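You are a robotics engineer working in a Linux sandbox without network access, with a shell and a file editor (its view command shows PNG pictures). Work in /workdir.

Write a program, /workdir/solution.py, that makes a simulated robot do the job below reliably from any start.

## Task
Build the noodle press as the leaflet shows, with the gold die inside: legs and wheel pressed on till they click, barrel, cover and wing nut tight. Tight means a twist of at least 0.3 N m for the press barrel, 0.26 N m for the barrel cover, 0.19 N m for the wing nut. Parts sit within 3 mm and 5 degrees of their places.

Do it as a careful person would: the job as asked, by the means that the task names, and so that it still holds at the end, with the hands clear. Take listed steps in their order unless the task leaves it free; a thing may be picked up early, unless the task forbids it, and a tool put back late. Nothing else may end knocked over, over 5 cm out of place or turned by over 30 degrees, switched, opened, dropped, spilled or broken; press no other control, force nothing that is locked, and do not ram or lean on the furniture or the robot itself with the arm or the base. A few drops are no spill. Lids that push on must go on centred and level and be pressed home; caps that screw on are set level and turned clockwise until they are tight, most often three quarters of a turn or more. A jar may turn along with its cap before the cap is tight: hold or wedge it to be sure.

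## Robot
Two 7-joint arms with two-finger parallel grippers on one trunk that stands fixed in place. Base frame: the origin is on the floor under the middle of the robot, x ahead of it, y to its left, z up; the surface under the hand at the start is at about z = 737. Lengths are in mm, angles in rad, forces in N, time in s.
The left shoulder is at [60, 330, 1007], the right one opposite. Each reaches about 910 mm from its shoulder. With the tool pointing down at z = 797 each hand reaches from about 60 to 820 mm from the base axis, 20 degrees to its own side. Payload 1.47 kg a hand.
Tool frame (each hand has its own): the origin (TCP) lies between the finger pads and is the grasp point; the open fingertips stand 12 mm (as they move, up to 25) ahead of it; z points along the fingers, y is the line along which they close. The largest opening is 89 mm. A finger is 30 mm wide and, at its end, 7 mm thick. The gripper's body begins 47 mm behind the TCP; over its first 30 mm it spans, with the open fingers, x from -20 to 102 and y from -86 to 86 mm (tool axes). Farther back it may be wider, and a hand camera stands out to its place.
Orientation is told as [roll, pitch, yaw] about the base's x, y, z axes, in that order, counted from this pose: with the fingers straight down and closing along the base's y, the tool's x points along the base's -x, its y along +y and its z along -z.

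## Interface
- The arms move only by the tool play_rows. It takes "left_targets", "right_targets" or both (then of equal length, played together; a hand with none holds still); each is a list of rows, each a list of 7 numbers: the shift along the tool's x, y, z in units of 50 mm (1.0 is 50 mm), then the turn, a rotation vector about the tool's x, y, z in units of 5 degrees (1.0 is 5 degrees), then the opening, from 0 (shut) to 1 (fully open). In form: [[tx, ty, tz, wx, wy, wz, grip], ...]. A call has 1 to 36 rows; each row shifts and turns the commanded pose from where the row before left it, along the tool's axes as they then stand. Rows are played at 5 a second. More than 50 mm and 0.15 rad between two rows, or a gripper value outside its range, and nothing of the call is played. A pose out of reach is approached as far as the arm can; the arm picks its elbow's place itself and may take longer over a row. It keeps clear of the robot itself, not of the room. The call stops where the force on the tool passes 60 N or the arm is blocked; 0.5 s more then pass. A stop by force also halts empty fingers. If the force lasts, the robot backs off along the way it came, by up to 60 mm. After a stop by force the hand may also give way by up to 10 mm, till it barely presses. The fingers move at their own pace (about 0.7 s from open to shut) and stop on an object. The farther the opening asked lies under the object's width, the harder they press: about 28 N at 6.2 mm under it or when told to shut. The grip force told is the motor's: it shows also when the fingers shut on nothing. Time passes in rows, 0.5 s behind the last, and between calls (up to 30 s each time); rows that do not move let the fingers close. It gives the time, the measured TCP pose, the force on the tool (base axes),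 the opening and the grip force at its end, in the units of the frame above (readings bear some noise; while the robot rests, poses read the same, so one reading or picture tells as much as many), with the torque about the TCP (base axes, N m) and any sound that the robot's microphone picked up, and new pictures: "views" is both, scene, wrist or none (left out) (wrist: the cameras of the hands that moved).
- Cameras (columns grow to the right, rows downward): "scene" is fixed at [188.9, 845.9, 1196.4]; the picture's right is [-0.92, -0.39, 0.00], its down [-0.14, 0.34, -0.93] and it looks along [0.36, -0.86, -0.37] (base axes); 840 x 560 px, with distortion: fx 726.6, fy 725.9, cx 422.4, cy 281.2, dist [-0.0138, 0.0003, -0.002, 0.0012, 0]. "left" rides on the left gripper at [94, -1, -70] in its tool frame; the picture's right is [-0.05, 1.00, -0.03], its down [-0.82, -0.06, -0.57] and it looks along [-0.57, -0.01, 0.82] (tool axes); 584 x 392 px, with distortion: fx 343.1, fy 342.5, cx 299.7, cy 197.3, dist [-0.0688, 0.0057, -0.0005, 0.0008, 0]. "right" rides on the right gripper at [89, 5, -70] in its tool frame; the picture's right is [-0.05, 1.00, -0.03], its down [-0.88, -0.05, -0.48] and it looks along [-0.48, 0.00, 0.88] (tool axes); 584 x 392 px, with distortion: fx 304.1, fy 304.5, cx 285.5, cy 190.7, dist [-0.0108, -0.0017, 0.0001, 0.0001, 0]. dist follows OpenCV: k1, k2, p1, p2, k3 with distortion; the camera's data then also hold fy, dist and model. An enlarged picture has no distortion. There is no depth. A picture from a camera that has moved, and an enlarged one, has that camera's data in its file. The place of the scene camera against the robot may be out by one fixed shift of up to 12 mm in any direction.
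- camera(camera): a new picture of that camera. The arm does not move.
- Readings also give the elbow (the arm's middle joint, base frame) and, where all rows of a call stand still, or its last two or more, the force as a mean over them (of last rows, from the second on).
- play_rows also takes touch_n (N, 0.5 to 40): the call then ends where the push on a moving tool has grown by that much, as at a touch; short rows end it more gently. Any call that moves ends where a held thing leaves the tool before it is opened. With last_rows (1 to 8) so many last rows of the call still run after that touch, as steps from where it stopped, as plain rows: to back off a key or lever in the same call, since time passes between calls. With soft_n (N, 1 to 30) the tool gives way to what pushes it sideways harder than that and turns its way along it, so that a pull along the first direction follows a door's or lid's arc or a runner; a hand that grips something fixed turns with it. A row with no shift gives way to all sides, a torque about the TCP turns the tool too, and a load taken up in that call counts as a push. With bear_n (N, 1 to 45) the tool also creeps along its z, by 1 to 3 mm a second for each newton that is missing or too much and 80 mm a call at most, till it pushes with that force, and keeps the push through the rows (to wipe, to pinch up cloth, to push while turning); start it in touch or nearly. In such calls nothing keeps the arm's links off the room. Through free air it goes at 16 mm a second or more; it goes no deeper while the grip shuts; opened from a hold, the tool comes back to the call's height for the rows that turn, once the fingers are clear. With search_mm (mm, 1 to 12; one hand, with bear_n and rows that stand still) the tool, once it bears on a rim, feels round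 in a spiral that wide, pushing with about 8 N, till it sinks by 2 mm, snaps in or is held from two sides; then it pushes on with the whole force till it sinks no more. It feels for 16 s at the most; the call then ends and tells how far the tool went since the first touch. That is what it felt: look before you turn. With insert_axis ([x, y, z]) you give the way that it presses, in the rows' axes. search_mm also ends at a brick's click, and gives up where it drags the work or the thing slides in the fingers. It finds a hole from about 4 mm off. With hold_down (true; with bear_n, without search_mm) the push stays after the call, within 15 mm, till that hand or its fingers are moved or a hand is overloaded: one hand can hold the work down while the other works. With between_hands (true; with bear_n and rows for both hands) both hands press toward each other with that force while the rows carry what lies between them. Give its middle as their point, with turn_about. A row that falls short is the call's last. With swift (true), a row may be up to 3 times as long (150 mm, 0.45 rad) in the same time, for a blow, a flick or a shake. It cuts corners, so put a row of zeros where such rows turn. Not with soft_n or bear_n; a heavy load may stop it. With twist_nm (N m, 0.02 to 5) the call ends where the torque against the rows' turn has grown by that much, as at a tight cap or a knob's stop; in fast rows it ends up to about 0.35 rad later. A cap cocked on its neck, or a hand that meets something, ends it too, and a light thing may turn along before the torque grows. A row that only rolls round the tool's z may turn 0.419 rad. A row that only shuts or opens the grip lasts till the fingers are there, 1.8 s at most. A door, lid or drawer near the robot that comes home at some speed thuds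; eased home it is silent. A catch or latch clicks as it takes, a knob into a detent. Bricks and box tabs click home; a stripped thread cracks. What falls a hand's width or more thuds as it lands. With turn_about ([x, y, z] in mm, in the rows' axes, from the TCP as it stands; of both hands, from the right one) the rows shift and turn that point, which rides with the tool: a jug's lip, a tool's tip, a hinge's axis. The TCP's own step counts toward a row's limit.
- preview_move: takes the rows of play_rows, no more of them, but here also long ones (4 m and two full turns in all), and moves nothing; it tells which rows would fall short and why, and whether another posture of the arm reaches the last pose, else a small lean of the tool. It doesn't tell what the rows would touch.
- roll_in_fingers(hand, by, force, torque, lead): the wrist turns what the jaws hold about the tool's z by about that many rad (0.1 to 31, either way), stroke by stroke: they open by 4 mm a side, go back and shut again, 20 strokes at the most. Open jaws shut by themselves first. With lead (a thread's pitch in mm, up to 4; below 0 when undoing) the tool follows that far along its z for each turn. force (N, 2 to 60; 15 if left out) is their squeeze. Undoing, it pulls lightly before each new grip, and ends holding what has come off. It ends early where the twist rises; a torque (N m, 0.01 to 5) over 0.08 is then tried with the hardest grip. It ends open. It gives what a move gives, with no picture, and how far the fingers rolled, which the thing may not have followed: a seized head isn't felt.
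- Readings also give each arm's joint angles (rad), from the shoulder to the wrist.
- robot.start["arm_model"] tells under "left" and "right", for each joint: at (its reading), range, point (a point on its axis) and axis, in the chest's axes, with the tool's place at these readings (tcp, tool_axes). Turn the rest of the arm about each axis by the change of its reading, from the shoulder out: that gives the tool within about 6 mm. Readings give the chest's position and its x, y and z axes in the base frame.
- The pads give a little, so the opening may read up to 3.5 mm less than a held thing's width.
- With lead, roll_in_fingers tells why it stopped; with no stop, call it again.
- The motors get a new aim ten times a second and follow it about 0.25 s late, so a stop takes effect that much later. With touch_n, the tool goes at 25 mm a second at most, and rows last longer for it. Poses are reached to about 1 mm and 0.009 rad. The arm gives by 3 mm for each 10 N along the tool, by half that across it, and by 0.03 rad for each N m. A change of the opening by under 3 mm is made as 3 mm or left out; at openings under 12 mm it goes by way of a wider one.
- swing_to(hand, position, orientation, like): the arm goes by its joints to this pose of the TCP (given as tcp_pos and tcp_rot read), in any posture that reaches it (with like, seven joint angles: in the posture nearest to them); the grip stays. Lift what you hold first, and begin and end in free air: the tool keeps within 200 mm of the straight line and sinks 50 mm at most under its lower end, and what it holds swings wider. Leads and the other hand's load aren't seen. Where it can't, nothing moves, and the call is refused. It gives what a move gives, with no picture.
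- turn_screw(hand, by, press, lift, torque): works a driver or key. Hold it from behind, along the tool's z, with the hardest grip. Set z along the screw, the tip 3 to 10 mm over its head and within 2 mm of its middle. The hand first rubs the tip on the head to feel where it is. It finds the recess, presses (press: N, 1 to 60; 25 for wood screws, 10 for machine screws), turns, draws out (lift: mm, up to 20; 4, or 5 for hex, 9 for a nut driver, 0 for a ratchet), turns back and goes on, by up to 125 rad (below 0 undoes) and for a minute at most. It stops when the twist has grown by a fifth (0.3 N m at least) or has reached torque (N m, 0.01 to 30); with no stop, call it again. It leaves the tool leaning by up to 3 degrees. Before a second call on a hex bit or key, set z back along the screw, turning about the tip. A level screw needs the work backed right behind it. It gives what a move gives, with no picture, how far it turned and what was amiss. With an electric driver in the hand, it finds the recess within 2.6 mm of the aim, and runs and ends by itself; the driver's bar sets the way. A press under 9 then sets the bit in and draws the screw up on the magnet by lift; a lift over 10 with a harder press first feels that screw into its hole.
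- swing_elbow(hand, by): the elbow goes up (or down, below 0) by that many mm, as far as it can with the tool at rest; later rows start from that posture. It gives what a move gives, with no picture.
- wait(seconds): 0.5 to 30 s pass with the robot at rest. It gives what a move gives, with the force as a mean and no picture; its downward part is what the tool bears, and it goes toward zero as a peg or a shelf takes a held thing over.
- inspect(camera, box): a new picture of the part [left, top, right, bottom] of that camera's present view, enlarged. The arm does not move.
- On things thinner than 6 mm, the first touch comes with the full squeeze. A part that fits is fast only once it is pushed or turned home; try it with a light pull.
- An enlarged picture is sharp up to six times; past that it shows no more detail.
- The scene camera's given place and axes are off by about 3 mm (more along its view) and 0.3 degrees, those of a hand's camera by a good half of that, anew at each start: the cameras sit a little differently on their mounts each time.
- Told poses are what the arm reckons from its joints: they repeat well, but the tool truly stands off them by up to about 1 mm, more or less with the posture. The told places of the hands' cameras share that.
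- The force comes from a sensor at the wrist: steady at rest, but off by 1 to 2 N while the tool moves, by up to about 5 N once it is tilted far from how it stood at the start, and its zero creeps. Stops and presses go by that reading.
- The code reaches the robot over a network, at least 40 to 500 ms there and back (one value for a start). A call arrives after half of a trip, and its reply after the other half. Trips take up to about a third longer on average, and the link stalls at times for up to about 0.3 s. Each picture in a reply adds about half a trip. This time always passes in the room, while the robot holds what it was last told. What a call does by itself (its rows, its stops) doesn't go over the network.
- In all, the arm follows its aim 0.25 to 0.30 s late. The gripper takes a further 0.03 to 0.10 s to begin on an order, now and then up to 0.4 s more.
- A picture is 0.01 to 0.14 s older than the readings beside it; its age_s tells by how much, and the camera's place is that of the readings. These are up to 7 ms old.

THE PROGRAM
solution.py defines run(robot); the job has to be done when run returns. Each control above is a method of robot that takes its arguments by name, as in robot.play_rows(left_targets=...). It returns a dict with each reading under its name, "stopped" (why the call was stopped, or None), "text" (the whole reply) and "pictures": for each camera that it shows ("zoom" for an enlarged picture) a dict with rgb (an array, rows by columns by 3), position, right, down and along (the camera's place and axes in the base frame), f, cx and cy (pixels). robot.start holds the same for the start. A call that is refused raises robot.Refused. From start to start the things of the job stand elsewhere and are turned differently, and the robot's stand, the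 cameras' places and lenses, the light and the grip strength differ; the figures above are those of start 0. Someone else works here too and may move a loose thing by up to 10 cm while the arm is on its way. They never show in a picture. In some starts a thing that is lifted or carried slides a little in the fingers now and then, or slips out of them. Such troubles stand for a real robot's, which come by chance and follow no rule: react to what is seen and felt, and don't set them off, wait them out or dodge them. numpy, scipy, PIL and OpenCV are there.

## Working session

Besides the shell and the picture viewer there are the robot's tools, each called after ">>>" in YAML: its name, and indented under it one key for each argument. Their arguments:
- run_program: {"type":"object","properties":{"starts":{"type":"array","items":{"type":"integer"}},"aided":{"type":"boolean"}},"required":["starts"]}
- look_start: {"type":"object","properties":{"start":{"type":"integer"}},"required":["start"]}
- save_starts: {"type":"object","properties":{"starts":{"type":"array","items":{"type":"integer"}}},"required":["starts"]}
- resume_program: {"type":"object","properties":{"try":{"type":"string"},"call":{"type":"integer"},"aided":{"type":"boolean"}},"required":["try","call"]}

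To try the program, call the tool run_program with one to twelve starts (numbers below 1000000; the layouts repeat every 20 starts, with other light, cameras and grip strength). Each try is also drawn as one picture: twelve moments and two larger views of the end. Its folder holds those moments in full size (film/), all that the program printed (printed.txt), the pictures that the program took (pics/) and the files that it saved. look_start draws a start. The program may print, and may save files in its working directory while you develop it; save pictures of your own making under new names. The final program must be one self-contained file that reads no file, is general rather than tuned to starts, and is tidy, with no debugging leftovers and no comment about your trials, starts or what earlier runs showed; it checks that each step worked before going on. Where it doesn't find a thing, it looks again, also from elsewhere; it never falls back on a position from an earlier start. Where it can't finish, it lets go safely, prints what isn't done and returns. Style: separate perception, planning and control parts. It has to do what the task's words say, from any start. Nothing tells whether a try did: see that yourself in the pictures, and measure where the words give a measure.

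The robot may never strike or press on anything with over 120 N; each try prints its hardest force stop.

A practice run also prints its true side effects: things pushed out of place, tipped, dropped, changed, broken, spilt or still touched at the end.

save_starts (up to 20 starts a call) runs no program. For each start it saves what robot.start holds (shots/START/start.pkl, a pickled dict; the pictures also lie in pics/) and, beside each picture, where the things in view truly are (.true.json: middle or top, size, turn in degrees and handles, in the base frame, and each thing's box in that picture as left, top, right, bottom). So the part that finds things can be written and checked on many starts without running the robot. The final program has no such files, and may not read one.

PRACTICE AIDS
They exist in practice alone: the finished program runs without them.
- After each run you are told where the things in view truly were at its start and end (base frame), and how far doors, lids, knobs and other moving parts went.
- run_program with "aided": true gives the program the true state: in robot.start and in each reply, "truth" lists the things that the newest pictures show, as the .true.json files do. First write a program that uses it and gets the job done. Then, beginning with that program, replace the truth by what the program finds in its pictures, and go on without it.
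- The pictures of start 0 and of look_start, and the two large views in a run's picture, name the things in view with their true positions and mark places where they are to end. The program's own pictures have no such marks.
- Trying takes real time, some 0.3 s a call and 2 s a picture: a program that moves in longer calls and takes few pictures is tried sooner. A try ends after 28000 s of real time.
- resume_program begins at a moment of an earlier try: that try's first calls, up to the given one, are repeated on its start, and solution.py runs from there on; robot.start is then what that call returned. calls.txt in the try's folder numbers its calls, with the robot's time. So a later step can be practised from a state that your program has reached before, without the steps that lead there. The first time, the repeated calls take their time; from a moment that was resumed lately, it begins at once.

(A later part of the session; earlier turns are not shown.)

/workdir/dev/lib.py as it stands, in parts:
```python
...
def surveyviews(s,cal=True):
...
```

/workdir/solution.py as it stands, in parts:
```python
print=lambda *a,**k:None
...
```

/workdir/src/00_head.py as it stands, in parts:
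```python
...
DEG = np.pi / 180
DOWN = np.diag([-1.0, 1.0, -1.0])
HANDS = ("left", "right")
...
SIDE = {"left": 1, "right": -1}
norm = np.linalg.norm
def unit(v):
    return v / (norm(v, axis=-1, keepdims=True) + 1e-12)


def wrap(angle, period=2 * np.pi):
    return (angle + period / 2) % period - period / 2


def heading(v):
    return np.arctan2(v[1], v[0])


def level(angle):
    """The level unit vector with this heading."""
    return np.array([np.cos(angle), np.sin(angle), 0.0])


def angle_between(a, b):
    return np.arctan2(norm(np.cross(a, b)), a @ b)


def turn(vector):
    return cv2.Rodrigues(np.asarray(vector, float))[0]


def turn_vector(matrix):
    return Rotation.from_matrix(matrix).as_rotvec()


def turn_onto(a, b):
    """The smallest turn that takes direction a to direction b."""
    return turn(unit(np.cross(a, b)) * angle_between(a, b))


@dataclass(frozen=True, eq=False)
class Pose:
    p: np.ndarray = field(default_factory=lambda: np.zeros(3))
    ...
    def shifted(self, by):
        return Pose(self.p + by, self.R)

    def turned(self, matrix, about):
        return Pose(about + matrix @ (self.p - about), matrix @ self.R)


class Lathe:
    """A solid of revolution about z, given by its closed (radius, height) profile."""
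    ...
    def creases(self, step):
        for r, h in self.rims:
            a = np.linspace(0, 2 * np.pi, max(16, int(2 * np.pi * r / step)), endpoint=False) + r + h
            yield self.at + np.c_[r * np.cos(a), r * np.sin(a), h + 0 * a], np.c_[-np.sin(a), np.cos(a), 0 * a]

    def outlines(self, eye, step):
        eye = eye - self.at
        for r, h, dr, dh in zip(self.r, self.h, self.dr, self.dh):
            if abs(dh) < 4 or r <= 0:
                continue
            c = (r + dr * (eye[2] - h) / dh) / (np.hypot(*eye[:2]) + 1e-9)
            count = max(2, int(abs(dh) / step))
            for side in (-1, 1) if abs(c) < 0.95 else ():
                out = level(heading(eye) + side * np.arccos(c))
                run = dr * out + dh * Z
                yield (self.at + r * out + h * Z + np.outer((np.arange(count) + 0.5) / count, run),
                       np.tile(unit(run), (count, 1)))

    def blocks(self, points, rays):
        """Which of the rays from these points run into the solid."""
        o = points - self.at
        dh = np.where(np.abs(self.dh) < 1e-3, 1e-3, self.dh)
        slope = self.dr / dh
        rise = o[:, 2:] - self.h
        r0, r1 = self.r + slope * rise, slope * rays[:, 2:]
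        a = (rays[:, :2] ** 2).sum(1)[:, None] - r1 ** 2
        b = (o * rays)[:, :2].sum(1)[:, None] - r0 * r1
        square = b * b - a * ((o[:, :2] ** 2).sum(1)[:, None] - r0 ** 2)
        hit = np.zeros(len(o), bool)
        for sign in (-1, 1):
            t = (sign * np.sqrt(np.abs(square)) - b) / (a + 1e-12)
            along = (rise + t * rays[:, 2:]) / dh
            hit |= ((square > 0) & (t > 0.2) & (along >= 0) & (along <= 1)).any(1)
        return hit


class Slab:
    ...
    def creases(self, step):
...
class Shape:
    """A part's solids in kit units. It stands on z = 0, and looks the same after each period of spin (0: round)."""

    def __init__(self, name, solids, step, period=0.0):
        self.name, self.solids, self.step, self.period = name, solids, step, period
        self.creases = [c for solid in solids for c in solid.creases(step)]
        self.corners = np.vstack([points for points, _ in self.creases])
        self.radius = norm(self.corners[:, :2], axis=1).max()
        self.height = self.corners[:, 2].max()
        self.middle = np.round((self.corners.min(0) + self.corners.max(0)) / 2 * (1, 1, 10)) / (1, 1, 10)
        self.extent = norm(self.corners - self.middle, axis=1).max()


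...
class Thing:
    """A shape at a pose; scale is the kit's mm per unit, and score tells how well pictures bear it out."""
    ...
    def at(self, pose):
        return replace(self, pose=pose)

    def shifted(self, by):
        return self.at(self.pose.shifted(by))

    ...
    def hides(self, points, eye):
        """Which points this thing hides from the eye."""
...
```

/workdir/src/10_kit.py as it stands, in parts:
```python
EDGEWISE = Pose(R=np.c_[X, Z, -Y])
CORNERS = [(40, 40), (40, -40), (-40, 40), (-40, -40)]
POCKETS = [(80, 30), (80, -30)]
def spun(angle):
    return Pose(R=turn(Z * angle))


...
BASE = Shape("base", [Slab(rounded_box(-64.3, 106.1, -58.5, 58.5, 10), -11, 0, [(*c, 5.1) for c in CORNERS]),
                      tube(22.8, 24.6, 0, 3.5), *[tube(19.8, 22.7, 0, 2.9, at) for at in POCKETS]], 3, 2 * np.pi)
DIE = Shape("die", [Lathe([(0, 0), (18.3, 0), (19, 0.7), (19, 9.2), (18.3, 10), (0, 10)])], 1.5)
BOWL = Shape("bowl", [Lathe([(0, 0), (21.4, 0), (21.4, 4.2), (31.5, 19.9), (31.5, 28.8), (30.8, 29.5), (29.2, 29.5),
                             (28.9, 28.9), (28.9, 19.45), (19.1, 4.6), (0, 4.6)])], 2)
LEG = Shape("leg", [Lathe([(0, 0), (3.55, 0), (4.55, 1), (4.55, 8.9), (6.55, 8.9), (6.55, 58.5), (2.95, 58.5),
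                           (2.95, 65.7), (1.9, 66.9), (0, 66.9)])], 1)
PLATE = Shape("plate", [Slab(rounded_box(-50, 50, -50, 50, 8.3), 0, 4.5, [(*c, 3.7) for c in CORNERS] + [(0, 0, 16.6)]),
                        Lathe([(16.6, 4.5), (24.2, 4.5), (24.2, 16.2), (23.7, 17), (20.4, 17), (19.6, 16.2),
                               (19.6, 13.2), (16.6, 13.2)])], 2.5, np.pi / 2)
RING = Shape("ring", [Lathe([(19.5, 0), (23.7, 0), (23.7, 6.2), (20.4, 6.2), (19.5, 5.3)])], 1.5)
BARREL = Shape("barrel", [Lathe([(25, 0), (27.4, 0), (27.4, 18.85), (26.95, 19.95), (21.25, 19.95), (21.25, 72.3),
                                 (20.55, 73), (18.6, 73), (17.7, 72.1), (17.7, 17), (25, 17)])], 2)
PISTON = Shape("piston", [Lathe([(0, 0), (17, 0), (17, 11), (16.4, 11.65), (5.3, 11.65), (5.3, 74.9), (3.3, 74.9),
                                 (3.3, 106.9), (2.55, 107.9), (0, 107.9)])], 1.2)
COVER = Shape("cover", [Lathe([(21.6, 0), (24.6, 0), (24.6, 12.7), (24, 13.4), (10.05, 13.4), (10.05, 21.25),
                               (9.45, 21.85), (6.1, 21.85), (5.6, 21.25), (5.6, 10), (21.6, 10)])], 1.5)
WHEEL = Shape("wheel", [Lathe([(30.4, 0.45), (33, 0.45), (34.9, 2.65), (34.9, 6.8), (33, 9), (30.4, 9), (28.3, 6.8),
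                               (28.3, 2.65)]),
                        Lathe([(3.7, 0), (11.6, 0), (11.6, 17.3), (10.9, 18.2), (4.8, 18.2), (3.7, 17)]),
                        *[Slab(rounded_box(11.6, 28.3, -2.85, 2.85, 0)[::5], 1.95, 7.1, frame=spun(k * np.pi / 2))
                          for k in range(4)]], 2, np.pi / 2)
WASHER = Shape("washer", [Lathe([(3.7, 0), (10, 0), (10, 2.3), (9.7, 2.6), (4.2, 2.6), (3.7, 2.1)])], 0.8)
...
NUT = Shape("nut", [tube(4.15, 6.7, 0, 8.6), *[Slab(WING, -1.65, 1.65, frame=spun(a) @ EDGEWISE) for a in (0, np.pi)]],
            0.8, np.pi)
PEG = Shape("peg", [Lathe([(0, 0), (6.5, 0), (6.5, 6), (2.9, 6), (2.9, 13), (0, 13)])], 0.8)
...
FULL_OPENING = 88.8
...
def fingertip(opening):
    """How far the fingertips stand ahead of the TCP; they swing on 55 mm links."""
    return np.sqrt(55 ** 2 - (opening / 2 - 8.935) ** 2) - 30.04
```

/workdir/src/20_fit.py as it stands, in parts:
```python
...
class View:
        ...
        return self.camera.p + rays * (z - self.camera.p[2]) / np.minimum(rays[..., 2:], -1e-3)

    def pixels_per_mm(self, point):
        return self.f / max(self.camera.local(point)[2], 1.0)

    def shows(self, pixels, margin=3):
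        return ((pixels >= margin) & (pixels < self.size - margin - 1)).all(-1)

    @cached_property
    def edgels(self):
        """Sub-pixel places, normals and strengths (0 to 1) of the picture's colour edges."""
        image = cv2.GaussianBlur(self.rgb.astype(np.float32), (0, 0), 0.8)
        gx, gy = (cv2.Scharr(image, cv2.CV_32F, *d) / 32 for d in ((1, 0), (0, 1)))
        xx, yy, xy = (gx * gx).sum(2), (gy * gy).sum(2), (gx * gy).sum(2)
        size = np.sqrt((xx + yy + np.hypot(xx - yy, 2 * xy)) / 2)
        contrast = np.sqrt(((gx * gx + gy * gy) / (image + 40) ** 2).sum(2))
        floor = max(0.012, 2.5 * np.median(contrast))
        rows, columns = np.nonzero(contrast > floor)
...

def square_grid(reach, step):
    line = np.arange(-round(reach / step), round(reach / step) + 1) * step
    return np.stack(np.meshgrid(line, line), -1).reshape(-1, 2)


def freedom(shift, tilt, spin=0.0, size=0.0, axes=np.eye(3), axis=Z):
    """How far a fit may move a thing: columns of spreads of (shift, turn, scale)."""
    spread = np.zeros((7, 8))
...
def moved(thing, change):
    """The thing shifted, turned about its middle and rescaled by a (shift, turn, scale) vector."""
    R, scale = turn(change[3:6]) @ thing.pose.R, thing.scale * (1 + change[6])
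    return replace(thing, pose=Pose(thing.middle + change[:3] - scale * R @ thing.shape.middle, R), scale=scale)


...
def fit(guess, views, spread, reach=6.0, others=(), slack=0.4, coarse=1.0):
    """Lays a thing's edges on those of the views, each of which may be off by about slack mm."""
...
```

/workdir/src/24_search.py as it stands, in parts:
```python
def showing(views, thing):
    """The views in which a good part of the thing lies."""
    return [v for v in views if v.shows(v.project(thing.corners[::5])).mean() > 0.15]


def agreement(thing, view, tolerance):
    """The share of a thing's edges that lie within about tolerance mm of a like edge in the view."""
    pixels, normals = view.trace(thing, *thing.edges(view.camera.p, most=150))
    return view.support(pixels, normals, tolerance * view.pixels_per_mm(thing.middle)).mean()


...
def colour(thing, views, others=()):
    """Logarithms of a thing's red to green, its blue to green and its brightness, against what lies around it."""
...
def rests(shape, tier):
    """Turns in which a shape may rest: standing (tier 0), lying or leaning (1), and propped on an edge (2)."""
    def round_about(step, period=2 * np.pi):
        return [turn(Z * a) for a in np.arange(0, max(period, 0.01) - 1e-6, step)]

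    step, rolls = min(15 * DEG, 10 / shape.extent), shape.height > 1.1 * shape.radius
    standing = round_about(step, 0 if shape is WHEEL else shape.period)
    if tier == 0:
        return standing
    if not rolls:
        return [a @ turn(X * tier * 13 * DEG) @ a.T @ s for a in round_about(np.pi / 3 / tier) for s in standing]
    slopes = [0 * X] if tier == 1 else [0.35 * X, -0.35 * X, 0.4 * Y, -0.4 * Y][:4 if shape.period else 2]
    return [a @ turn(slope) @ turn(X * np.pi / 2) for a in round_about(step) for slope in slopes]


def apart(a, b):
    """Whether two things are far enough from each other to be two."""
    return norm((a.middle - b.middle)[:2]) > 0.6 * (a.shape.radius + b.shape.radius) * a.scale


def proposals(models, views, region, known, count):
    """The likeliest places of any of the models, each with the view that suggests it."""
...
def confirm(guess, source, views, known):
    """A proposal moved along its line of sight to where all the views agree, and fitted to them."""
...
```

```bash
cd /workdir && python - <<'E'
import re
def sub(f,a,b):
    s=open(f).read(); assert s.count(a)==1,(f,a,s.count(a)); open(f,'w').write(s.replace(a,b))
f='src/00_head.py'
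sub(f,'''    def outlines(self, eye, step):
        eye = eye - self.at''','''    def skin(self, step):
        section = [(r + t * dr, h + t * dh) for r, h, dr, dh in zip(self.r, self.h, self.dr, self.dh)
                   for t in np.arange(0, 1, step / max(step, np.hypot(dr, dh)))]
        return np.vstack([points for points, _ in Lathe(section, self.at[:2]).creases(step)])

    def outlines(self, eye, step):
        eye = eye - self.at''')
sub(f,'''    def blocks(self, points, rays):
        o, d = self.frame.local(points), rays @ self.frame.R
        inward = unit(self.sides[:, ::-1] * [-1, 1])
        hit = np.zeros(len(o), bool)
        for h in np.linspace(self.low, self.high, 4):
            t = (h - o[:, 2]) / (d[:, 2] + 1e-12)
            q = o[:, :2] + t[:, None] * d[:, :2]
            inside = (t > 0.2) & (q @ inward.T > (self.outline * inward).sum(1)).all(1)
            for x, y, r in self.holes:
                inside &= norm(q - (x, y), axis=1) > r
            hit |= inside
        return hit
''','''    def covers(self, flat):
        inward = unit(self.sides[:, ::-1] * [-1, 1])
        inside = (flat @ inward.T > (self.outline * inward).sum(1)).all(1)
        for x, y, r in self.holes:
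            inside &= norm(flat - (x, y), axis=1) > r
        return inside

    def skin(self, step):
        flat = square_grid(np.abs(self.outline).max(), step)
        flat = flat[self.covers(flat)]
        return np.vstack([self.frame(np.c_[flat, np.full(len(flat), self.high)]), *dict(enumerate(
            points for points, _ in self.creases(step))).values()])

    def blocks(self, points, rays):
        o, d = self.frame.local(points), rays @ self.frame.R
        hit = np.zeros(len(o), bool)
        for h in np.linspace(self.low, self.high, 4):
            t = (h - o[:, 2]) / (d[:, 2] + 1e-12)
            hit |= (t > 0.2) & self.covers(o[:, :2] + t[:, None] * d[:, :2])
        return hit
''')
sub(f,'''        return np.vstack([self.frame(np.c_[flat, np.full(len(flat), self.high)]), *dict(enumerate(
            points for points, _ in self.creases(step))).values()])''','''        top = self.frame(np.c_[flat, np.full(len(flat), self.high)])
        return np.vstack([top, *(points for points, _ in self.creases(step))])''')
sub(f,'''@dataclass(frozen=True, eq=False)
class Pose:''','''def square_grid(reach, step):
    line = np.arange(-round(reach / step), round(reach / step) + 1) * step
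    return np.stack(np.meshgrid(line, line), -1).reshape(-1, 2)


@dataclass(frozen=True, eq=False)
class Pose:''')
sub(f,'''    def turned(self, matrix, about):''','''    def backed(self, by):
        return self.shifted(-by * self.axis)

    def turned(self, matrix, about):''')
sub(f,'''        self.radius = norm(''','''        self.skin = np.vstack([solid.skin(4) for solid in solids])
        self.radius = norm(''')
sub(f,'''    def outlines(self, eye, step):
        return ()

    def blocks(self, points, rays):
        return np.zeros(len(points), bool)''','''    def skin(self, step):
        return self.ends[:, 0]

    def outlines(self, eye, step):
        return ()

    def blocks(self, points, rays):
        return np.zeros(len(points), bool)''')
sub(f,'''    def __init__(self, name, solids, step, period=0.0):
        self.name, self.solids, self.step, self.period = name, solids, step, period''','''    def __init__(self, name, solids, step, period=0.0, lying=None):
        self.name, self.solids, self.step, self.period, self.lying = name, solids, step, period, lying''')
sub(f,'''    """A part's solids in kit units. It stands on z = 0, and looks the same after each period of spin (0: round)."""''','''    """A part's solids in kit units, standing on z = 0.

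    It looks the same after each period of spin (0: round); lying is its tilt when it rests on its side.
    """''')
sub(f,'''    @cached_property
    def middle(self):''','''    def upright(self):
        return self.at(self.pose.turned(turn_onto(self.pose.axis, Z), self.middle))

    @cached_property
    def middle(self):''')
sub('src/20_fit.py','''def square_grid(reach, step):
    line = np.arange(-round(reach / step), round(reach / step) + 1) * step
    return np.stack(np.meshgrid(line, line), -1).reshape(-1, 2)


''','')
f='src/10_kit.py'
sub(f,"(0, 66.9)])], 1)","(0, 66.9)])], 1, lying=90 * DEG)")
sub(f,"(25, 17)])], 2)","(25, 17)])], 2, lying=96.6 * DEG)")
sub(f,"(0, 107.9)])], 1.2)","(0, 107.9)])], 1.2, lying=98 * DEG)")
sub(f,"            0.8, np.pi)","            0.8, np.pi, lying=90 * DEG)")
s=open(f).read(); s=re.sub(r'LEAFLET = .*?2 \* np.pi\)\n','BOARD = np.array([(-324, -157.5, -19.6), (341, 99, -11)])\n',s,flags=re.S)
s+='''

@dataclass(frozen=True)
class Grip:
    """Where a shape is taken: at a radius, between two heights. Only soft parts aren't gripped with all force."""
    radius: float
    low: float
    high: float
    squeeze: float = FULL_OPENING


GRIPS = {DIE: Grip(19, 0.7, 9.2), BOWL: Grip(31.5, 19.9, 28.8), LEG: Grip(6.55, 25, 58.5), PLATE: Grip(24.2, 6, 16.2),
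         RING: Grip(23.7, 0, 6.2, squeeze=3), BARREL: Grip(21.25, 26, 72), PISTON: Grip(5.3, 50, 74.9),
         COVER: Grip(24.6, 0, 12.7), WHEEL: Grip(11.6, 8, 17.3), WASHER: Grip(10, 0, 2.3), NUT: Grip(15.5, 10, 15.5)}


@dataclass(frozen=True)
class Step:
    """One part's place in the press.

    The seat is given in the kit units of the first part named in on; a second one there gives the axis. The part
    first meets the press entry units above the seat, and may be let go slack mm above it. Hue bounds its colour
    against the board, as (channel of colour(), sign, limit). Twist is the torque that makes it tight, in N m.
    """
    name: str
    shape: Shape
    on: tuple
    seat: tuple
    entry: float
    slack: float
    hue: tuple = ((1, 1, -0.2),)
    clicks: bool = False
    twist: float = 0.0


GOLDEN = ((1, -1, -0.25),)
STEPS = {step.name: step for step in (
    Step("black die", DIE, ("base",), (*POCKETS[0], 0), 2.9, 1.8, ((1, 1, -0.1), (2, -1, -0.4))),
    Step("white die", DIE, ("base",), (*POCKETS[1], 0), 2.9, 1.8, ((1, 1, -0.1), (2, 1, 0.05))),
    Step("bowl", BOWL, ("base",), (0, 0, 0), 3.5, 1.8),
    *(Step(f"leg {k + 1}", LEG, ("base",), (*at, -8.9), 8.9, 4.5, clicks=True) for k, at in enumerate(CORNERS)),
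    Step("collar plate", PLATE, ("base",), (0, 0, 49.8), 8.4, 2.2, ((0, 1, 0.25),)),
    Step("gold die", DIE, ("collar plate",), (0, 0, 13.2), 3.8, 1.8, GOLDEN),
    Step("sealing ring", RING, ("collar plate", "gold die"), (0, 0, 17), 6.2, 2.2, ((0, -1, -0.35),)),
    Step("barrel", BARREL, ("collar plate",), (0, 0, 12.6), 10.6, 3, twist=0.3),
    Step("piston", PISTON, ("barrel",), (0, 0, 17), 56, 8),
    Step("cover", COVER, ("barrel", "piston"), (0, 0, 69), 56, 3, GOLDEN, twist=0.26),
    Step("wheel", WHEEL, ("cover", "piston"), (0, 0, 26), 36, 8, ((2, -1, -0.5),), clicks=True),
    Step("washer", WASHER, ("wheel",), (0, 0, 18.2), 14.8, 6, ((1, 1, 0.1),)),
    Step("wing nut", NUT, ("wheel",), (0, 0, 26), 7, 4, GOLDEN, twist=0.19))}
'''
s=s.replace("CORNERS = [(40, 40), (40, -40), (-40, 40), (-40, -40)]","CORNERS = [(40, 40), (-40, 40), (40, -40), (-40, -40)]")
open(f,'w').write(s)
f='src/24_search.py'
sub(f,'''    step, rolls = min(15 * DEG, 10 / shape.extent), shape.height > 1.1 * shape.radius''','''    step = min(15 * DEG, 7 / shape.extent)''')
sub(f,"    if not rolls:","    if shape.lying is None:")
sub(f,'''    slopes = [0 * X] if tier == 1 else [0.35 * X, -0.35 * X, 0.4 * Y, -0.4 * Y][:4 if shape.period else 2]
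    return [a @ turn(slope) @ turn(X * np.pi / 2) for a in round_about(step) for slope in slopes]''','''    slopes = [0 * X] if tier == 1 else np.array([X, -X, Y, -Y][:4 if shape.period else 2]) * 6.5 / shape.extent
    return [a @ turn(slope) @ turn(X * shape.lying) for a in round_about(step) for slope in slopes]''')
E
cat > src/26_scene.py <<'E'


def track(guesses, view, spread, others, reach=6.0):
    """The best fit, in one near view, of any of the guesses."""
    best = replace(guesses[0], score=0.0)
    for guess in guesses:
        best = max(best, fit(guess, [view], spread, reach, others, slack=0.02), key=lambda thing: thing.score)
        if best.score > 0.62:
            break
    return best


def track_held(guess, view, tool):
    """Where a held thing is, which may have slid down or swung in the fingers."""
    pad = tool((0, 0, 15))
    guesses = [guess.at(guess.pose.turned(turn(swing * tool.R[:, 1]), pad).shifted(-slide * Z))
               for slide, swing in ((0, 0), (10, 0), (20, 0), (0, 0.2), (0, -0.2), (0, 0.4), (0, -0.4))]
    spread = freedom((4, 1, 4), (0.04, 0.1, 0.04), 0.08 * bool(guess.shape.period), axes=tool.R, axis=guess.pose.axis)
    return track(guesses, view, spread, ())


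def rescaled(thing, scale):
    return moved(thing, np.r_[np.zeros(6), scale / thing.scale - 1])


def fit_base(guess, views, coarse, rise=6.0):
    """The base, which is level, with its size fitted too."""
    return fit(guess, showing(views, guess), freedom((6, 6, rise), 0, 0.03, 0.03), 3 * coarse, slack=0.8, coarse=coarse)


def find_base(views, surface):
    """The base, seen from afar on a surface of about this height, or None."""
    models = [Thing(BASE, spun(a).shifted((surface + 25) * Z), 1.15) for a in np.arange(0, 2 * np.pi, 6 * DEG)]
    found = [(fit(guess, [view], freedom((8, 8, 0.1), 0, 0.06, 0.04), 0, coarse=4), view)
             for guess, view in proposals(models, views, lambda p, margin: norm(p[..., :2], axis=-1) < 900, (), 4)]
    base, source = max(found, key=lambda pair: pair[0].score, default=(None, None))
    if base is None or base.score < 0.48:
        return None
    sight = base.middle - source.camera.p
    along = [moved(base, np.r_[k * sight, 0, 0, 0, k]) for k in np.arange(-0.06, 0.061, 0.005)]
    return max(along, key=lambda b: sum(agreement(b, view, 2.0) for view in views) - abs(b.scale - 1.15))


class Scene:
    """What is known of the work place: the base, which tells where its board lies, the parts, and their stands."""
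    BY_SIZE = (PLATE, WHEEL, BARREL, BOWL, COVER, PISTON, RING, DIE, LEG, WASHER, NUT)
    CLEAR, DOUBTFUL = 0.55, 0.3

    def __init__(self, base):
        self.things, self.stands = {"base": base}, []

    @property
    def base(self):
        return self.things["base"]

    def others(self, name):
        return [thing for key, thing in self.things.items() if key != name]

    def in_area(self, points, margin):
        """Which points lie on the board or near it."""
        flat, (low, high) = self.base.pose.local(points)[..., :2], BOARD[:, :2] * self.base.scale
        return ((flat > low - 90 - margin) & (flat < high + 70 + margin)).all(-1)

    def ground(self, point):
        """The height of the base, board or table under a point."""
        flat = self.base.pose.local(point)[:2] / self.base.scale
        on_board = (flat > BOARD[0, :2]).all() and (flat < BOARD[1, :2]).all()
        return self.base.point(Z * (0 if BASE.solids[0].covers(flat[None])[0] else BOARD[int(on_board), 2]))[2]

    def merit(self, name, thing, views):
        """A sighting's score, less what speaks against it: its colour, its height, or another part in its place."""
        others = self.others(name)
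        if not all(apart(thing, other) for other in others if other.shape is thing.shape):
            return 0.0
        hue = colour(thing, views, others[1:])
        sunk = self.base.point(BOARD[0])[2] - 6 - thing.corners[:, 2].min()
        return (thing.score - 0.02 * max(0.0, sunk)
                - 0.7 * sum(max(0.0, sign * (limit - hue[k])) for k, sign, limit in STEPS[name].hue))

    def sightings(self, name, tier, views, region, height, count=3):
        """Fits of a part's shape to whatever looks like it in the region."""
        others = self.others(name)
        models = [Thing(STEPS[name].shape, Pose(R=R), self.base.scale) for R in rests(STEPS[name].shape, tier)]
        models = [model.shifted(Z * (height - model.corners[:, 2].min())) for model in models]
        return [confirm(guess, view, views, others) for guess, view in proposals(models, views, region, others, count)]

    def identify(self, names, views):
        """Enters those of the parts that show clearly in the views; gives the doubtful sightings, likeliest first."""
        doubtful, height = [], self.base.point(BOARD[1])[2]
        for tier, shape in itertools.product(range(3), self.BY_SIZE):
            wanted = [name for name in names if STEPS[name].shape is shape and name not in self.things]
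            found = self.sightings(wanted[0], tier, views, self.in_area, height, len(wanted) + 2) if wanted else []
            rated = [(self.merit(name, thing, views), name, thing) for thing in found for name in wanted]
            for merit, name, thing in sorted(rated, key=lambda entry: -entry[0]):
                if name not in self.things and merit > self.CLEAR and self.merit(name, thing, views) > self.CLEAR:
                    self.things[name] = thing
                elif merit > self.DOUBTFUL:
                    doubtful.append((merit, name, thing))
        return [entry[1:] for entry in sorted(doubtful, key=lambda entry: -entry[0]) if entry[1] not in self.things]

    def recognise(self, name, guess, views):
        """The part as near views show it at about the guessed place, or None."""
        def near(points, margin):
            return norm((points - guess.middle)[..., :2], axis=-1) < 25 + (guess.extent + margin if margin else 0)

        found = [confirm(guess, views[0], views, self.others(name))]
        for tier in range(3):
            if max(self.merit(name, thing, views) for thing in found) < 0.62:
                found += self.sightings(name, tier, views, near, guess.corners[:, 2].min(), 2)
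        best = max(found, key=lambda thing: self.merit(name, thing, views))
        return best if self.merit(name, best, views) > 0.47 else None

    def note_stands(self):
        """Takes it that a stand is under each flat part that lies level above the board."""
        for thing in self.things.values():
            rise = (thing.pose.p[2] - self.ground(thing.middle)) / thing.scale
            if thing.shape in (DIE, RING, WASHER, PLATE) and rise > 2.5:
                radius = 0.8 * thing.shape.radius
                stand = Shape("stand", [Lathe([(0, 0), (radius, 0), (radius, 6), (0, 6)])], 4)
                self.stands.append(Thing(stand, Pose(thing.pose.p - rise * thing.scale * Z), thing.scale))

    def seat(self, step):
        """The part as it is to sit on the parts under it."""
        under, guide = self.things[step.on[0]], self.things[step.on[-1]]
        place = under.point(step.seat) + (guide.middle - under.middle) * (1, 1, 0)
        return Thing(step.shape, Pose(place, self.base.pose.R), self.base.scale)
E
cat > src/30_plan.py <<'E'


# ======================================================================================
# Planning
# ======================================================================================

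BLOCKED = 30.0
ROOM = 10.0
STANDOFF = 55.0
HOVER = 35.0
SPINS = np.arange(24) * 15 * DEG


def stacked(poses):
    return np.array([pose.p for pose in poses]), np.array([pose.R for pose in poses])


class Kinematics:
    """An arm's joint angles, with the elbow up, for poses of its tool."""

    def __init__(self, model, chest):
        self.rest = np.array(model["at"])
        self.points, self.axes = chest(model["point"]), unit(np.array(model["axis"]) @ chest.R.T)
        self.tool = chest @ Pose(np.array(model["tcp"]), np.array(model["tool_axes"]).T)
        self.shoulder, self.roll_sign = self.points[0], np.sign(self.axes[6] @ self.tool.axis)

    def forward(self, joints):
        """The tool's places and axes, and how fast each joint shifts (in 300 mm) and turns it."""
        R, p, hinges = np.tile(np.eye(3), (len(joints), 1, 1)), np.zeros((len(joints), 3)), []
        for axis, point, angles in zip(self.axes, self.points, (joints - self.rest).T):
            hinges.append((R @ axis, p + R @ point))
            R = R @ Rotation.from_rotvec(np.outer(angles, axis)).as_matrix()
            p = hinges[-1][1] - R @ point
        places = p + R @ self.tool.p
        rates = np.stack([np.c_[np.cross(axis, places - point) / 300, axis] for axis, point in hinges], -1)
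        return places, R @ self.tool.R, rates

    def solve(self, poses):
        """Joint angles for the poses, and a cost that grows as they near the arm's limits."""
        places, axes = stacked(poses)
        joints = np.tile([0, 0.2, 0, 1.5, 0, 1.3, 0], (len(poses), 1))
        joints[:, 0] = heading((places - 250 * axes[:, :, 2] - self.shoulder).T) * self.axes[0][2]
        for _ in range(16):
            reached, R, rates = self.forward(joints)
            rates[:, :, 2] = 0
            miss = np.c_[(places - reached) / 300, np.cross(R[:, :, 2], axes[:, :, 2])]
            across = rates.transpose(0, 2, 1)
            change = (across @ np.linalg.solve(rates @ across + 1e-3 * np.eye(6), miss[..., None]))[..., 0]
            joints += change / np.maximum(1, np.abs(change).max(1, keepdims=True) / 0.4)
            joints[:, 3] = np.maximum(joints[:, 3], 0.5)
        roll = np.arctan2((R[:, :, 1] * axes[:, :, 0]).sum(1), (R[:, :, 0] * axes[:, :, 0]).sum(1))
        joints[:, 6] = wrap(joints[:, 6] + self.roll_sign * roll)
        elbow, forearm, wrist, roll = joints.T[3:]
        nearness = np.c_[0.65 - elbow, elbow - 2.8, 0.35 - wrist, wrist - 2.5, np.abs(roll) - 2.85] / 0.16
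        strain = 4 * np.exp(np.minimum(nearness, 5)).sum(1) + 0.3 * forearm ** 2 + 0.05 * roll ** 2
        return joints, strain + 3000 * norm(miss, axis=1)

    def strain(self, poses):
        return self.solve(poses)[1]

    def sweep(self, start, joints, end):
        """Poses in a straight line from start to end, turning the way round that the wrist can."""
        swing = turn_vector(turn_onto(start.axis, end.axis))
        likely = self.roll_sign * (self.solve([end])[0][0, 6] - joints[6])
        roll = likely + wrap(heading((turn(swing) @ start.R).T @ end.R[:, 0]) - likely)
        count = int(max(norm(end.p - start.p) / 36, np.hypot(norm(swing), roll) / 0.138)) + 1
        return [Pose(start.p + t * (end.p - start.p), turn(t * swing) @ start.R @ turn(t * roll * Z))
                for t in np.linspace(0, 1, count + 1)]

    def within_reach(self, pose):
        """The pose, drawn toward the shoulder as far as needed."""
        poses = [pose.shifted(k * level(heading(self.shoulder - pose.p))) for k in range(0, 300, 10)]
        return poses[int(np.argmax(self.solve(poses)[0][:, 3] > 0.85))]


class Hull:
    """Boxes round the gripper and its load, mirrored in y, each with the clearance that it should have."""

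    def __init__(self, opening, width, load=None):
        y, tip = opening / 2, fingertip(width)
        boxes = [(-12, 12, y, y + 7.5, tip - 15, tip, 1.2), (-15.5, 15.5, y, y + 7.5, tip - 15, tip - 3, 1.2),
                 (-15.5, 15.5, y + 2, y + 12, tip - 37, tip - 15, 1.8), (-18, 18, y + 8, y + 38, -80, tip - 37, 3),
                 (-22, 22, -50, 50, -80, -42, 3), (-40, 40, -65, 65, -150, -75, 6), (-65, 0, -25, 25, -128, -88, 6),
                 (0, 110, -22, 22, -135, -85, 6), (68, 110, -22, 22, -100, -58, 6), (-55, 55, -55, 55, -300, -150, 10)]
        if load is not None:
            low, high = load.corners.min(0), load.corners.max(0)
            boxes.append((low[0], high[0], -high[1], high[1], low[2], high[2], 3))
        boxes = np.array(boxes, np.float32)
        self.low, self.high, self.clearance = boxes[:, 0:6:2], boxes[:, 1:6:2], boxes[:, 6]
        shares = np.array(list(itertools.product((0, 0.5, 1), (0, 1), (0, 0.5, 1))))
        points = self.low[:, None] + shares * (self.high - self.low)[:, None]
        self.points = np.concatenate([points, points * (1, -1, 1)], 1).astype(np.float32)


def outside(points, low, high):
    """How far points lie outside a box."""
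    beyond = np.maximum(low - points, points - high)
    return np.maximum(np.maximum(beyond[..., 0], beyond[..., 1]), beyond[..., 2])


class Space:
    """What a gripper has to keep clear of: points on things, and blocks given as (pose, low corner, high corner)."""

    def __init__(self, things, blocks=(), near=None):
        self.blocks = blocks
        points = np.vstack([thing.point(thing.shape.skin) for thing in things])
        kept = np.arange(len(points)) % 5 == 0
        if near is not None:
            distance = norm(points - near, axis=1)
            kept = (distance < 80) | kept & (distance < 350)
        self.points = np.vstack([1e4 * Z, points[kept]]).astype(np.float32)

    def gaps(self, poses, hull):
        """For each pose, the gap round each of the hull's boxes."""
        places, axes = (a.astype(np.float32) for a in stacked(poses))
        local = (self.points - places[:, None]) @ axes
        local[..., 1] = np.abs(local[..., 1])
        close = outside(local, hull.low.min(0), hull.high.max(0)) < 32
        close[:, 0] = True
        firsts = np.cumsum(close.sum(1)) - close.sum(1)
        gaps = np.minimum.reduceat(outside(local[close][:, None], hull.low, hull.high), firsts)
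        corners = hull.points.reshape(-1, 3) @ axes.transpose(0, 2, 1) + places[:, None]
        for pose, low, high in self.blocks:
            gaps = np.minimum(gaps, outside(pose.local(corners), low, high).reshape(*gaps.shape, -1).min(2))
        return gaps

    def crowding(self, poses, hull):
        return 6 * np.exp(np.minimum(-self.gaps(poses, hull) / hull.clearance, 5)).sum(1)


@dataclass(frozen=True, eq=False)
class Grasp:
    """A hand's pose on a thing of some width, and either the pose to carry it to or the arc to turn it by."""
    cost: float = BLOCKED
    hand: str = None
    width: float = 0.0
    pick: Pose = None
    place: Pose = None
    arc: float = 0.0

    @property
    def opening(self):
        return min(FULL_OPENING, self.width + ROOM)


def grip_width(thing):
    return 2 * GRIPS[thing.shape].radius * thing.scale


def holds(thing, lean):
    """Costs and tool poses, in a thing's frame, of ways to hold it with the fingers leaning off its axis."""
    grip, width = GRIPS[thing.shape], grip_width(thing)
    tip, R = fingertip(width), turn(Y * lean) @ DOWN
    line = np.outer(np.linspace(grip.low, grip.high, 61) * thing.scale, Z)
    length = np.ptp(line[:, 2])
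    costs, poses = [], []
    for spot, aside, bite in itertools.product(line[[30, 45] if length > 20 else [30]], (0, -8, 8),
                                               (0.5, 2, 3.5, 5.5, 9, 14, 20)):
        pose = Pose(spot - R @ (aside, 0, tip - bite), R)
        x, _, z = pose.local(line).T
        overlap = length * np.mean((np.abs(x) < 14) & (z < tip - 1.5 - 3 * abs(np.sin(lean)) * (length > 20)) & (z > tip - 36))
        if overlap > 0.5:
            costs.append(20 / overlap - 20 / min(length, 34) + abs(aside) / 8)
            poses.append(pose)
    itself = Space([thing.at(Pose())], near=line[30])
    costs = costs + itself.crowding(poses, Hull(width + ROOM, width))
    return sorted(zip(costs, poses), key=lambda hold: hold[0])


def slant_cost(poses):
    return 3.5 * np.arccos(np.clip(-stacked(poses)[1][:, 2, 2], -1, 1))


class Planner:
    """Chooses poses and ways that the arms can reach and that keep clear of the scene."""
    LEANS = np.array([0, 8, -8, 16, -16, 24, -24, 32, -32, 50, -50, 60, -60, 70, -70, 80, -80, 90, -90]) * DEG

    def __init__(self, readings):
        chest = Pose(np.array(readings["chest position"]), np.array(readings["chest axes"]).T)
        self.arms = {hand: Kinematics(readings["arm_model"][hand], chest) for hand in HANDS}
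        self.scene = None

    def space(self, without=None, near=None):
        """The scene with table, board and base; the leaflet leans behind the board, and the room is unknown beyond."""
        base, far = self.scene.base, 3000
        low, high = BOARD * base.scale
        leaflet = base.pose @ Pose(np.array([0, high[1] + 30, low[2]]), turn(-28 * DEG * X))
        blocks = [(base.pose, -far, np.array([far, far, low[2]])), (base.pose, low - far * Z, high),
                  (base.pose, BASE.corners.min(0) * base.scale - far * Z, BASE.corners.max(0) * (1, 1, 0) * base.scale),
                  (leaflet, np.array([-270, 0, -50]), np.array([320, 150, 300])),
                  (base.pose, np.array([high[0] + 200, -far, -far]), far)]
        return Space(self.scene.others(without) + self.scene.stands, blocks, near)

    def nearest_hand(self, point):
        return min(HANDS, key=lambda hand: norm(point - self.arms[hand].shoulder))

    def parking(self, hand):
        return Pose(self.arms[hand].shoulder + (250, 100 * SIDE[hand], 80), turn(Z * np.pi) @ DOWN)

    def station(self, hand, mount, centre, from_behind):
        """A high pose from which the hand's camera sees its half of the board round the centre pose."""
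        yaw, depth = (np.pi, 120) if from_behind else (25 * DEG * SIDE[hand], -230)
        R = centre.R @ turn(Z * (np.pi / 2 + yaw)) @ turn(Y * 17 * DEG) @ DOWN
        return self.arms[hand].within_reach(Pose(centre((-200 * SIDE[hand], depth, 370)) - R @ mount.p, R))

    def viewpoint(self, hand, mount, joints, name, thing, distance, earlier):
        """A pose from which the hand's camera sees the thing freely, and not as the earlier views did."""
        arm, others = self.arms[hand], self.scene.others(name)
        outward = np.cross(-Z, level(heading(thing.middle - arm.shoulder)))
        poses, costs = [], []
        for yaw, lean, extra in itertools.product(SPINS, (0, 0.25, 0.5), (0, 60)):
            R = turn(lean * outward) @ turn(yaw * Z) @ DOWN
            poses.append(Pose(thing.middle - R @ (mount.p + (distance + extra) * np.array([-0.5, 0, 0.866])), R))
            costs.append(3 * lean + extra / 50)
        solved, strain = arm.solve(poses)
        costs += strain + 0.4 * np.abs(solved[:, 6] - joints[6])
        costs += 3 * self.space(near=thing.middle).crowding([p.backed(-20) for p in poses], Hull(FULL_OPENING, 0))
        points = thing.corners[::len(thing.corners) // 40]
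        best = (np.inf, None)
        for k in np.argsort(costs):
            if costs[k] > best[0]:
                break
            eye = poses[k](mount.p)
            alike = sum(max(0.0, 0.65 - angle_between(eye - thing.middle, v.camera.p - thing.middle)) for v in earlier)
            hidden = np.mean(np.any([other.hides(points, eye) for other in others], 0)) if others else 0
            best = min(best, (costs[k] + 15 * alike + 10 * hidden, k))
        return poses[best[1]]

    def route(self, hand, start, joints, end, hull):
        """Poses from start to end that rise over whatever is in the way."""
        poses, space = self.arms[hand].sweep(start, joints, end), self.space()
        heights = np.array([pose.p[2] for pose in poses])
        lifts = np.arange(0, 340, 12)
        for k, pose in enumerate(poses):
            tight = space.gaps([pose.shifted((lift - 8) * Z) for lift in lifts], hull).min(1) < 18
            heights[k] += 0 if tight.all() else lifts[np.argmin(tight)]
        heights = ndimage.maximum_filter1d(np.where(heights > stacked(poses)[0][:, 2], heights, 0), 3)
        heights = np.maximum(heights, stacked(poses)[0][:, 2])
        heights = np.minimum(np.maximum.accumulate(heights), np.maximum.accumulate(heights[::-1])[::-1])
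        return [*(pose.shifted((z - pose.p[2]) * Z) for pose, z in zip(poses, heights)), end]

    def transfer(self, step, thing, seat, failed):
        """The best grasp by which one hand can take the thing and set it into its seat, unlike those that failed."""
        width = grip_width(thing)
        hull = Hull(min(FULL_OPENING, width + ROOM), width)
        here, there = self.space(step.name, thing.middle), self.space(step.name, seat.middle)
        seat = seat.shifted(0.6 * step.slack * Z)
        rise = (step.entry * thing.scale + HOVER) * Z
        best = Grasp()
        for lean, (from_spins, to_spins) in itertools.product(self.LEANS, self.spin_sets(thing)):
            frames = [thing.pose @ spun(a) for a in from_spins]
            frames = [frame for frame in frames if (frame.R @ turn(Y * lean))[2, 2] > np.cos(50 * DEG)]
            if not frames or 3.5 * abs(lean) > best.cost:
                continue
            goals = [seat.pose @ spun(a) for a in to_spins]
            options = holds(thing, lean)
            picks, places = ([frame @ options[0][1] for frame in group] for group in (frames, goals))
            reach = {hand: (np.maximum(arm.strain(picks), arm.strain([p.shifted(70 * Z) for p in picks])) + slant_cost(picks),
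                            np.maximum(arm.strain(places), arm.strain([p.shifted(rise) for p in places])) + slant_cost(places))
                     for hand, arm in self.arms.items()}
            least = min(a.min() + b.min() for a, b in reach.values())
            for cost, hold in options:
                if cost + least > best.cost:
                    break
                picks, places = ([frame @ hold for frame in group] for group in (frames, goals))
                taking = here.crowding(picks, hull) + here.crowding([p.backed(30) for p in picks], hull)
                taking += [sum(4.0 for old in failed if norm(turn_vector(old.R.T @ p.R)) < 0.3) for p in picks]
                if cost + least + taking.min() > best.cost:
                    continue
                setting = there.crowding(places, hull)
                for hand, (a, b) in reach.items():
                    i, j = np.argmin(a + taking), np.argmin(b + setting)
                    total = cost + a[i] + taking[i] + b[j] + setting[j]
                    if total < best.cost:
                        best = Grasp(total, hand, width, picks[i], places[j].shifted(-0.6 * step.slack * Z))
        return best

    @staticmethod
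    def spin_sets(thing):
        """Spins of the hand about a thing's axis where it lies, each set with those that go with it at its seat."""
        if thing.shape is PLATE:
            return [(SPINS[k::6], SPINS[k::6]) for k in (0, 2, 3, 4)]
        if thing.shape is NUT:
            return [(np.add.outer((0, np.pi), np.array([0, -12, 12, -24, 24]) * DEG).ravel(), SPINS)]
        return [(SPINS + heading(thing.pose.R[2]), SPINS)]

    def stroke(self, name, thing, hands):
        """The grasp from above by which the thing can best be turned clockwise."""
        width = grip_width(thing)
        hull, space = Hull(width + ROOM, width), self.space(name, thing.middle)
        best = Grasp()
        for lean, hand in itertools.product(np.array([0, 6, 11, 16]) * DEG, hands):
            if 25 * lean > best.cost:
                break
            hold = min(holds(thing, lean), key=lambda h: h[0] + space.crowding([thing.pose @ h[1]], hull)[0])[1]
            if thing.shape is NUT:
                starts = [thing.pose @ spun(a) @ hold @ spun(a + b) for a in SPINS[::2] for b in (0, np.pi)]
            else:
                starts = [thing.pose @ spun(a) @ hold for a in SPINS]
            joints, strain = self.arms[hand].solve([s.turned(turn(-a * Z), thing.pose.p) for s in starts for a in SPINS])
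            strain = np.where(np.abs(joints[:, 6]) < 2.8, strain, np.inf).reshape(len(starts), -1)
            costs = np.maximum.accumulate(strain, 1) + 12 / (SPINS + 1e-3) + 25 * lean
            i, j = np.unravel_index(np.argmin(costs), costs.shape)
            if costs[i, j] < best.cost:
                best = Grasp(costs[i, j], hand, width, starts[i], arc=SPINS[j])
        return best

    def over(self, point, opening):
        """A hand and its pose with the fingertips, at this opening, on a point."""
        hull, space, options = Hull(opening, opening), self.space(near=point), []
        for hand, arm in self.arms.items():
            outward = np.cross(-Z, level(heading(point - arm.shoulder)))
            poses = [Pose(point, turn(lean * outward) @ turn(yaw * Z) @ DOWN).backed(fingertip(opening))
                     for yaw in SPINS for lean in (0, 0.1, 0.2)]
            costs = arm.strain(poses) + 8 * slant_cost(poses) + space.crowding([p.backed(4) for p in poses], hull)
            options.append(Grasp(costs.min(), hand, opening, poses[np.argmin(costs)]))
        return min(options, key=lambda grasp: grasp.cost)
E
cat > dev/det.py <<'E'
from lib import *
SC=pickle.load(open('dev/scales.pkl','rb'))
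for s in map(int,sys.argv[1:]):
    V,T=surveyviews(s); t0=time.time(); W=V['A']+V['B']
    floor=[t for t in T if t['name']=='press piston'][0]['foot_top_z'][0]
    b=find_base(V['start'],737); b1=fit_base(fit_base(b,W,3),W,1)
    sc=Scene(b1); d=sc.identify(list(STEPS),W)
    out=[]
    for n,t in list(sc.things.items())[1:]+d:
        k,e,dt=nearest_truth(n,t,T)
        if e>4 or abs(dt)>6 or n not in sc.things: out.append('%s%s %.2f e%.0f/%.0f'%('' if n in sc.things else '?',n,t.score,e,dt))
    print(s,'z %.1f %.1f s %.1f %.1f%%'%(b.pose.p[2]-floor-11*SC[s],b1.pose.p[2]-floor-11*SC[s],100*(b.scale/SC[s]-1),100*(b1.scale/SC[s]-1)),'miss',[n for n in STEPS if n not in sc.things],out[:7],round(time.time()-t0),flush=True)
    pickle.dump({n:(t.shape.name,t.pose.p,t.pose.R,t.scale,t.score) for n,t in list(sc.things.items())+[('?'+n,t) for n,t in d[::-1]]},open(f'dev/scene{s}.pkl','wb'))
E
cat >> dev/lib.py <<'E'
def nearest_truth(n,t,T):
    key=n.split()[0] if 'die' in n or 'leg' in n else {'barrel':'press barrel'}.get(n,n)
    c=[k for k in T if key in k['name']]
    if not c: return None,999,0
    k=min(c,key=lambda k:norm(k['centre']-t.middle)); return k,norm(k['centre']-t.middle),t.tilt/DEG-k['tilt']
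def unpack(e): return Thing(globals()[e[0].upper()],Pose(e[1],e[2]),e[3],e[4])
E
export OMP_NUM_THREADS=1 OPENBLAS_NUM_THREADS=1; (python dev/det.py 0 1 2 3 4 5 6 7 8 9 > /tmp/o1 & python dev/det.py 10 11 12 13 14 15 16 17 18 19 >/tmp/o2; wait); cat /tmp/o1 /tmp/o2
```

```text
0 z 2.3 1.2 s -1.6 -1.0% miss ['barrel'] ['?barrel 0.43 e176/-2', '?barrel 0.37 e77/-8', '?barrel 0.35 e112/-8', '?barrel 0.35 e146/-9', '?barrel 0.35 e386/-18', '?barrel 0.34 e414/-9', '?barrel 0.34 e328/-9'] 20
1 z -1.5 1.4 s 0.6 -1.0% miss [] ['wheel 0.81 e4/0', 'cover 0.58 e5/-5', 'gold die 0.79 e5/0', 'washer 0.68 e4/1', 'black die 0.58 e11/17'] 19
2 z -0.1 -0.4 s -0.9 -0.7% miss [] [] 16
3 z -0.9 2.8 s -1.0 -1.1% miss ['wing nut'] ['leg 4 0.59 e7/1', '?wing nut 0.55 e366/-24', '?wing nut 0.50 e356/24'] 22
4 z -1.9 -0.5 s 0.4 -0.3% miss [] ['wing nut 0.68 e9/-1'] 23
5 z -2.1 0.5 s 0.3 -0.7% miss [] ['bowl 0.71 e4/0', 'leg 1 0.77 e6/0'] 15
6 z 2.4 1.3 s -1.0 -0.4% miss ['wing nut'] ['black die 0.80 e5/0', 'gold die 0.58 e8/1', 'leg 4 0.59 e13/1', 'bowl 0.79 e4/0', '?wing nut 0.50 e1/2', '?wing nut 0.46 e190/3', '?wing nut 0.49 e333/-0'] 22
7 z -1.8 0.7 s 0.1 -0.4% miss ['leg 4'] ['?leg 4 0.74 e1/0', '?leg 4 0.70 e3/0', '?leg 4 0.70 e1/0', '?leg 4 0.42 e391/90', '?leg 4 0.42 e394/90', '?leg 4 0.41 e392/90', '?leg 4 0.41 e400/90'] 23
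8 z -1.8 0.1 s 0.0 -0.5% miss [] ['leg 1 0.70 e4/1', 'leg 2 0.68 e5/0', 'leg 4 0.62 e5/0', 'bowl 0.78 e4/0'] 16
9 z 0.0 0.5 s -0.7 -0.9% miss [] [] 16
10 z -2.0 -0.8 s -0.1 -0.5% miss [] [] 17
11 z -0.4 -0.5 s -0.3 -0.6% miss [] ['wing nut 0.77 e9/2'] 16
12 z 0.3 0.2 s -0.3 -0.3% miss ['leg 3', 'leg 4'] ['leg 2 0.58 e5/1', 'wing nut 0.72 e15/-4', '?leg 3 0.70 e2/0', '?leg 4 0.70 e2/0', '?leg 3 0.58 e5/1', '?leg 4 0.58 e5/1', '?leg 3 0.54 e1/1'] 30
13 z 0.2 -0.2 s -0.7 -0.9% miss [] ['leg 1 0.82 e5/0', 'wing nut 0.68 e7/1'] 18
14 z -0.4 0.4 s -0.7 -0.5% miss [] [] 18
15 z -1.6 -0.6 s 0.5 -0.4% miss [] [] 21
16 z 2.4 -0.3 s -1.0 -0.5% miss [] [] 17
17 z -1.0 -2.3 s -1.4 -0.5% miss ['barrel'] ['?barrel 0.31 e201/15', '?barrel 0.30 e183/7'] 19
18 z -0.2 0.2 s -0.4 -0.9% miss [] ['leg 4 0.74 e4/0'] 15
19 z -1.3 1.3 s 0.2 -0.8% miss ['wing nut'] ['leg 4 0.62 e7/1', 'washer 0.63 e5/1', '?wing nut 0.51 e312/-2'] 20
```

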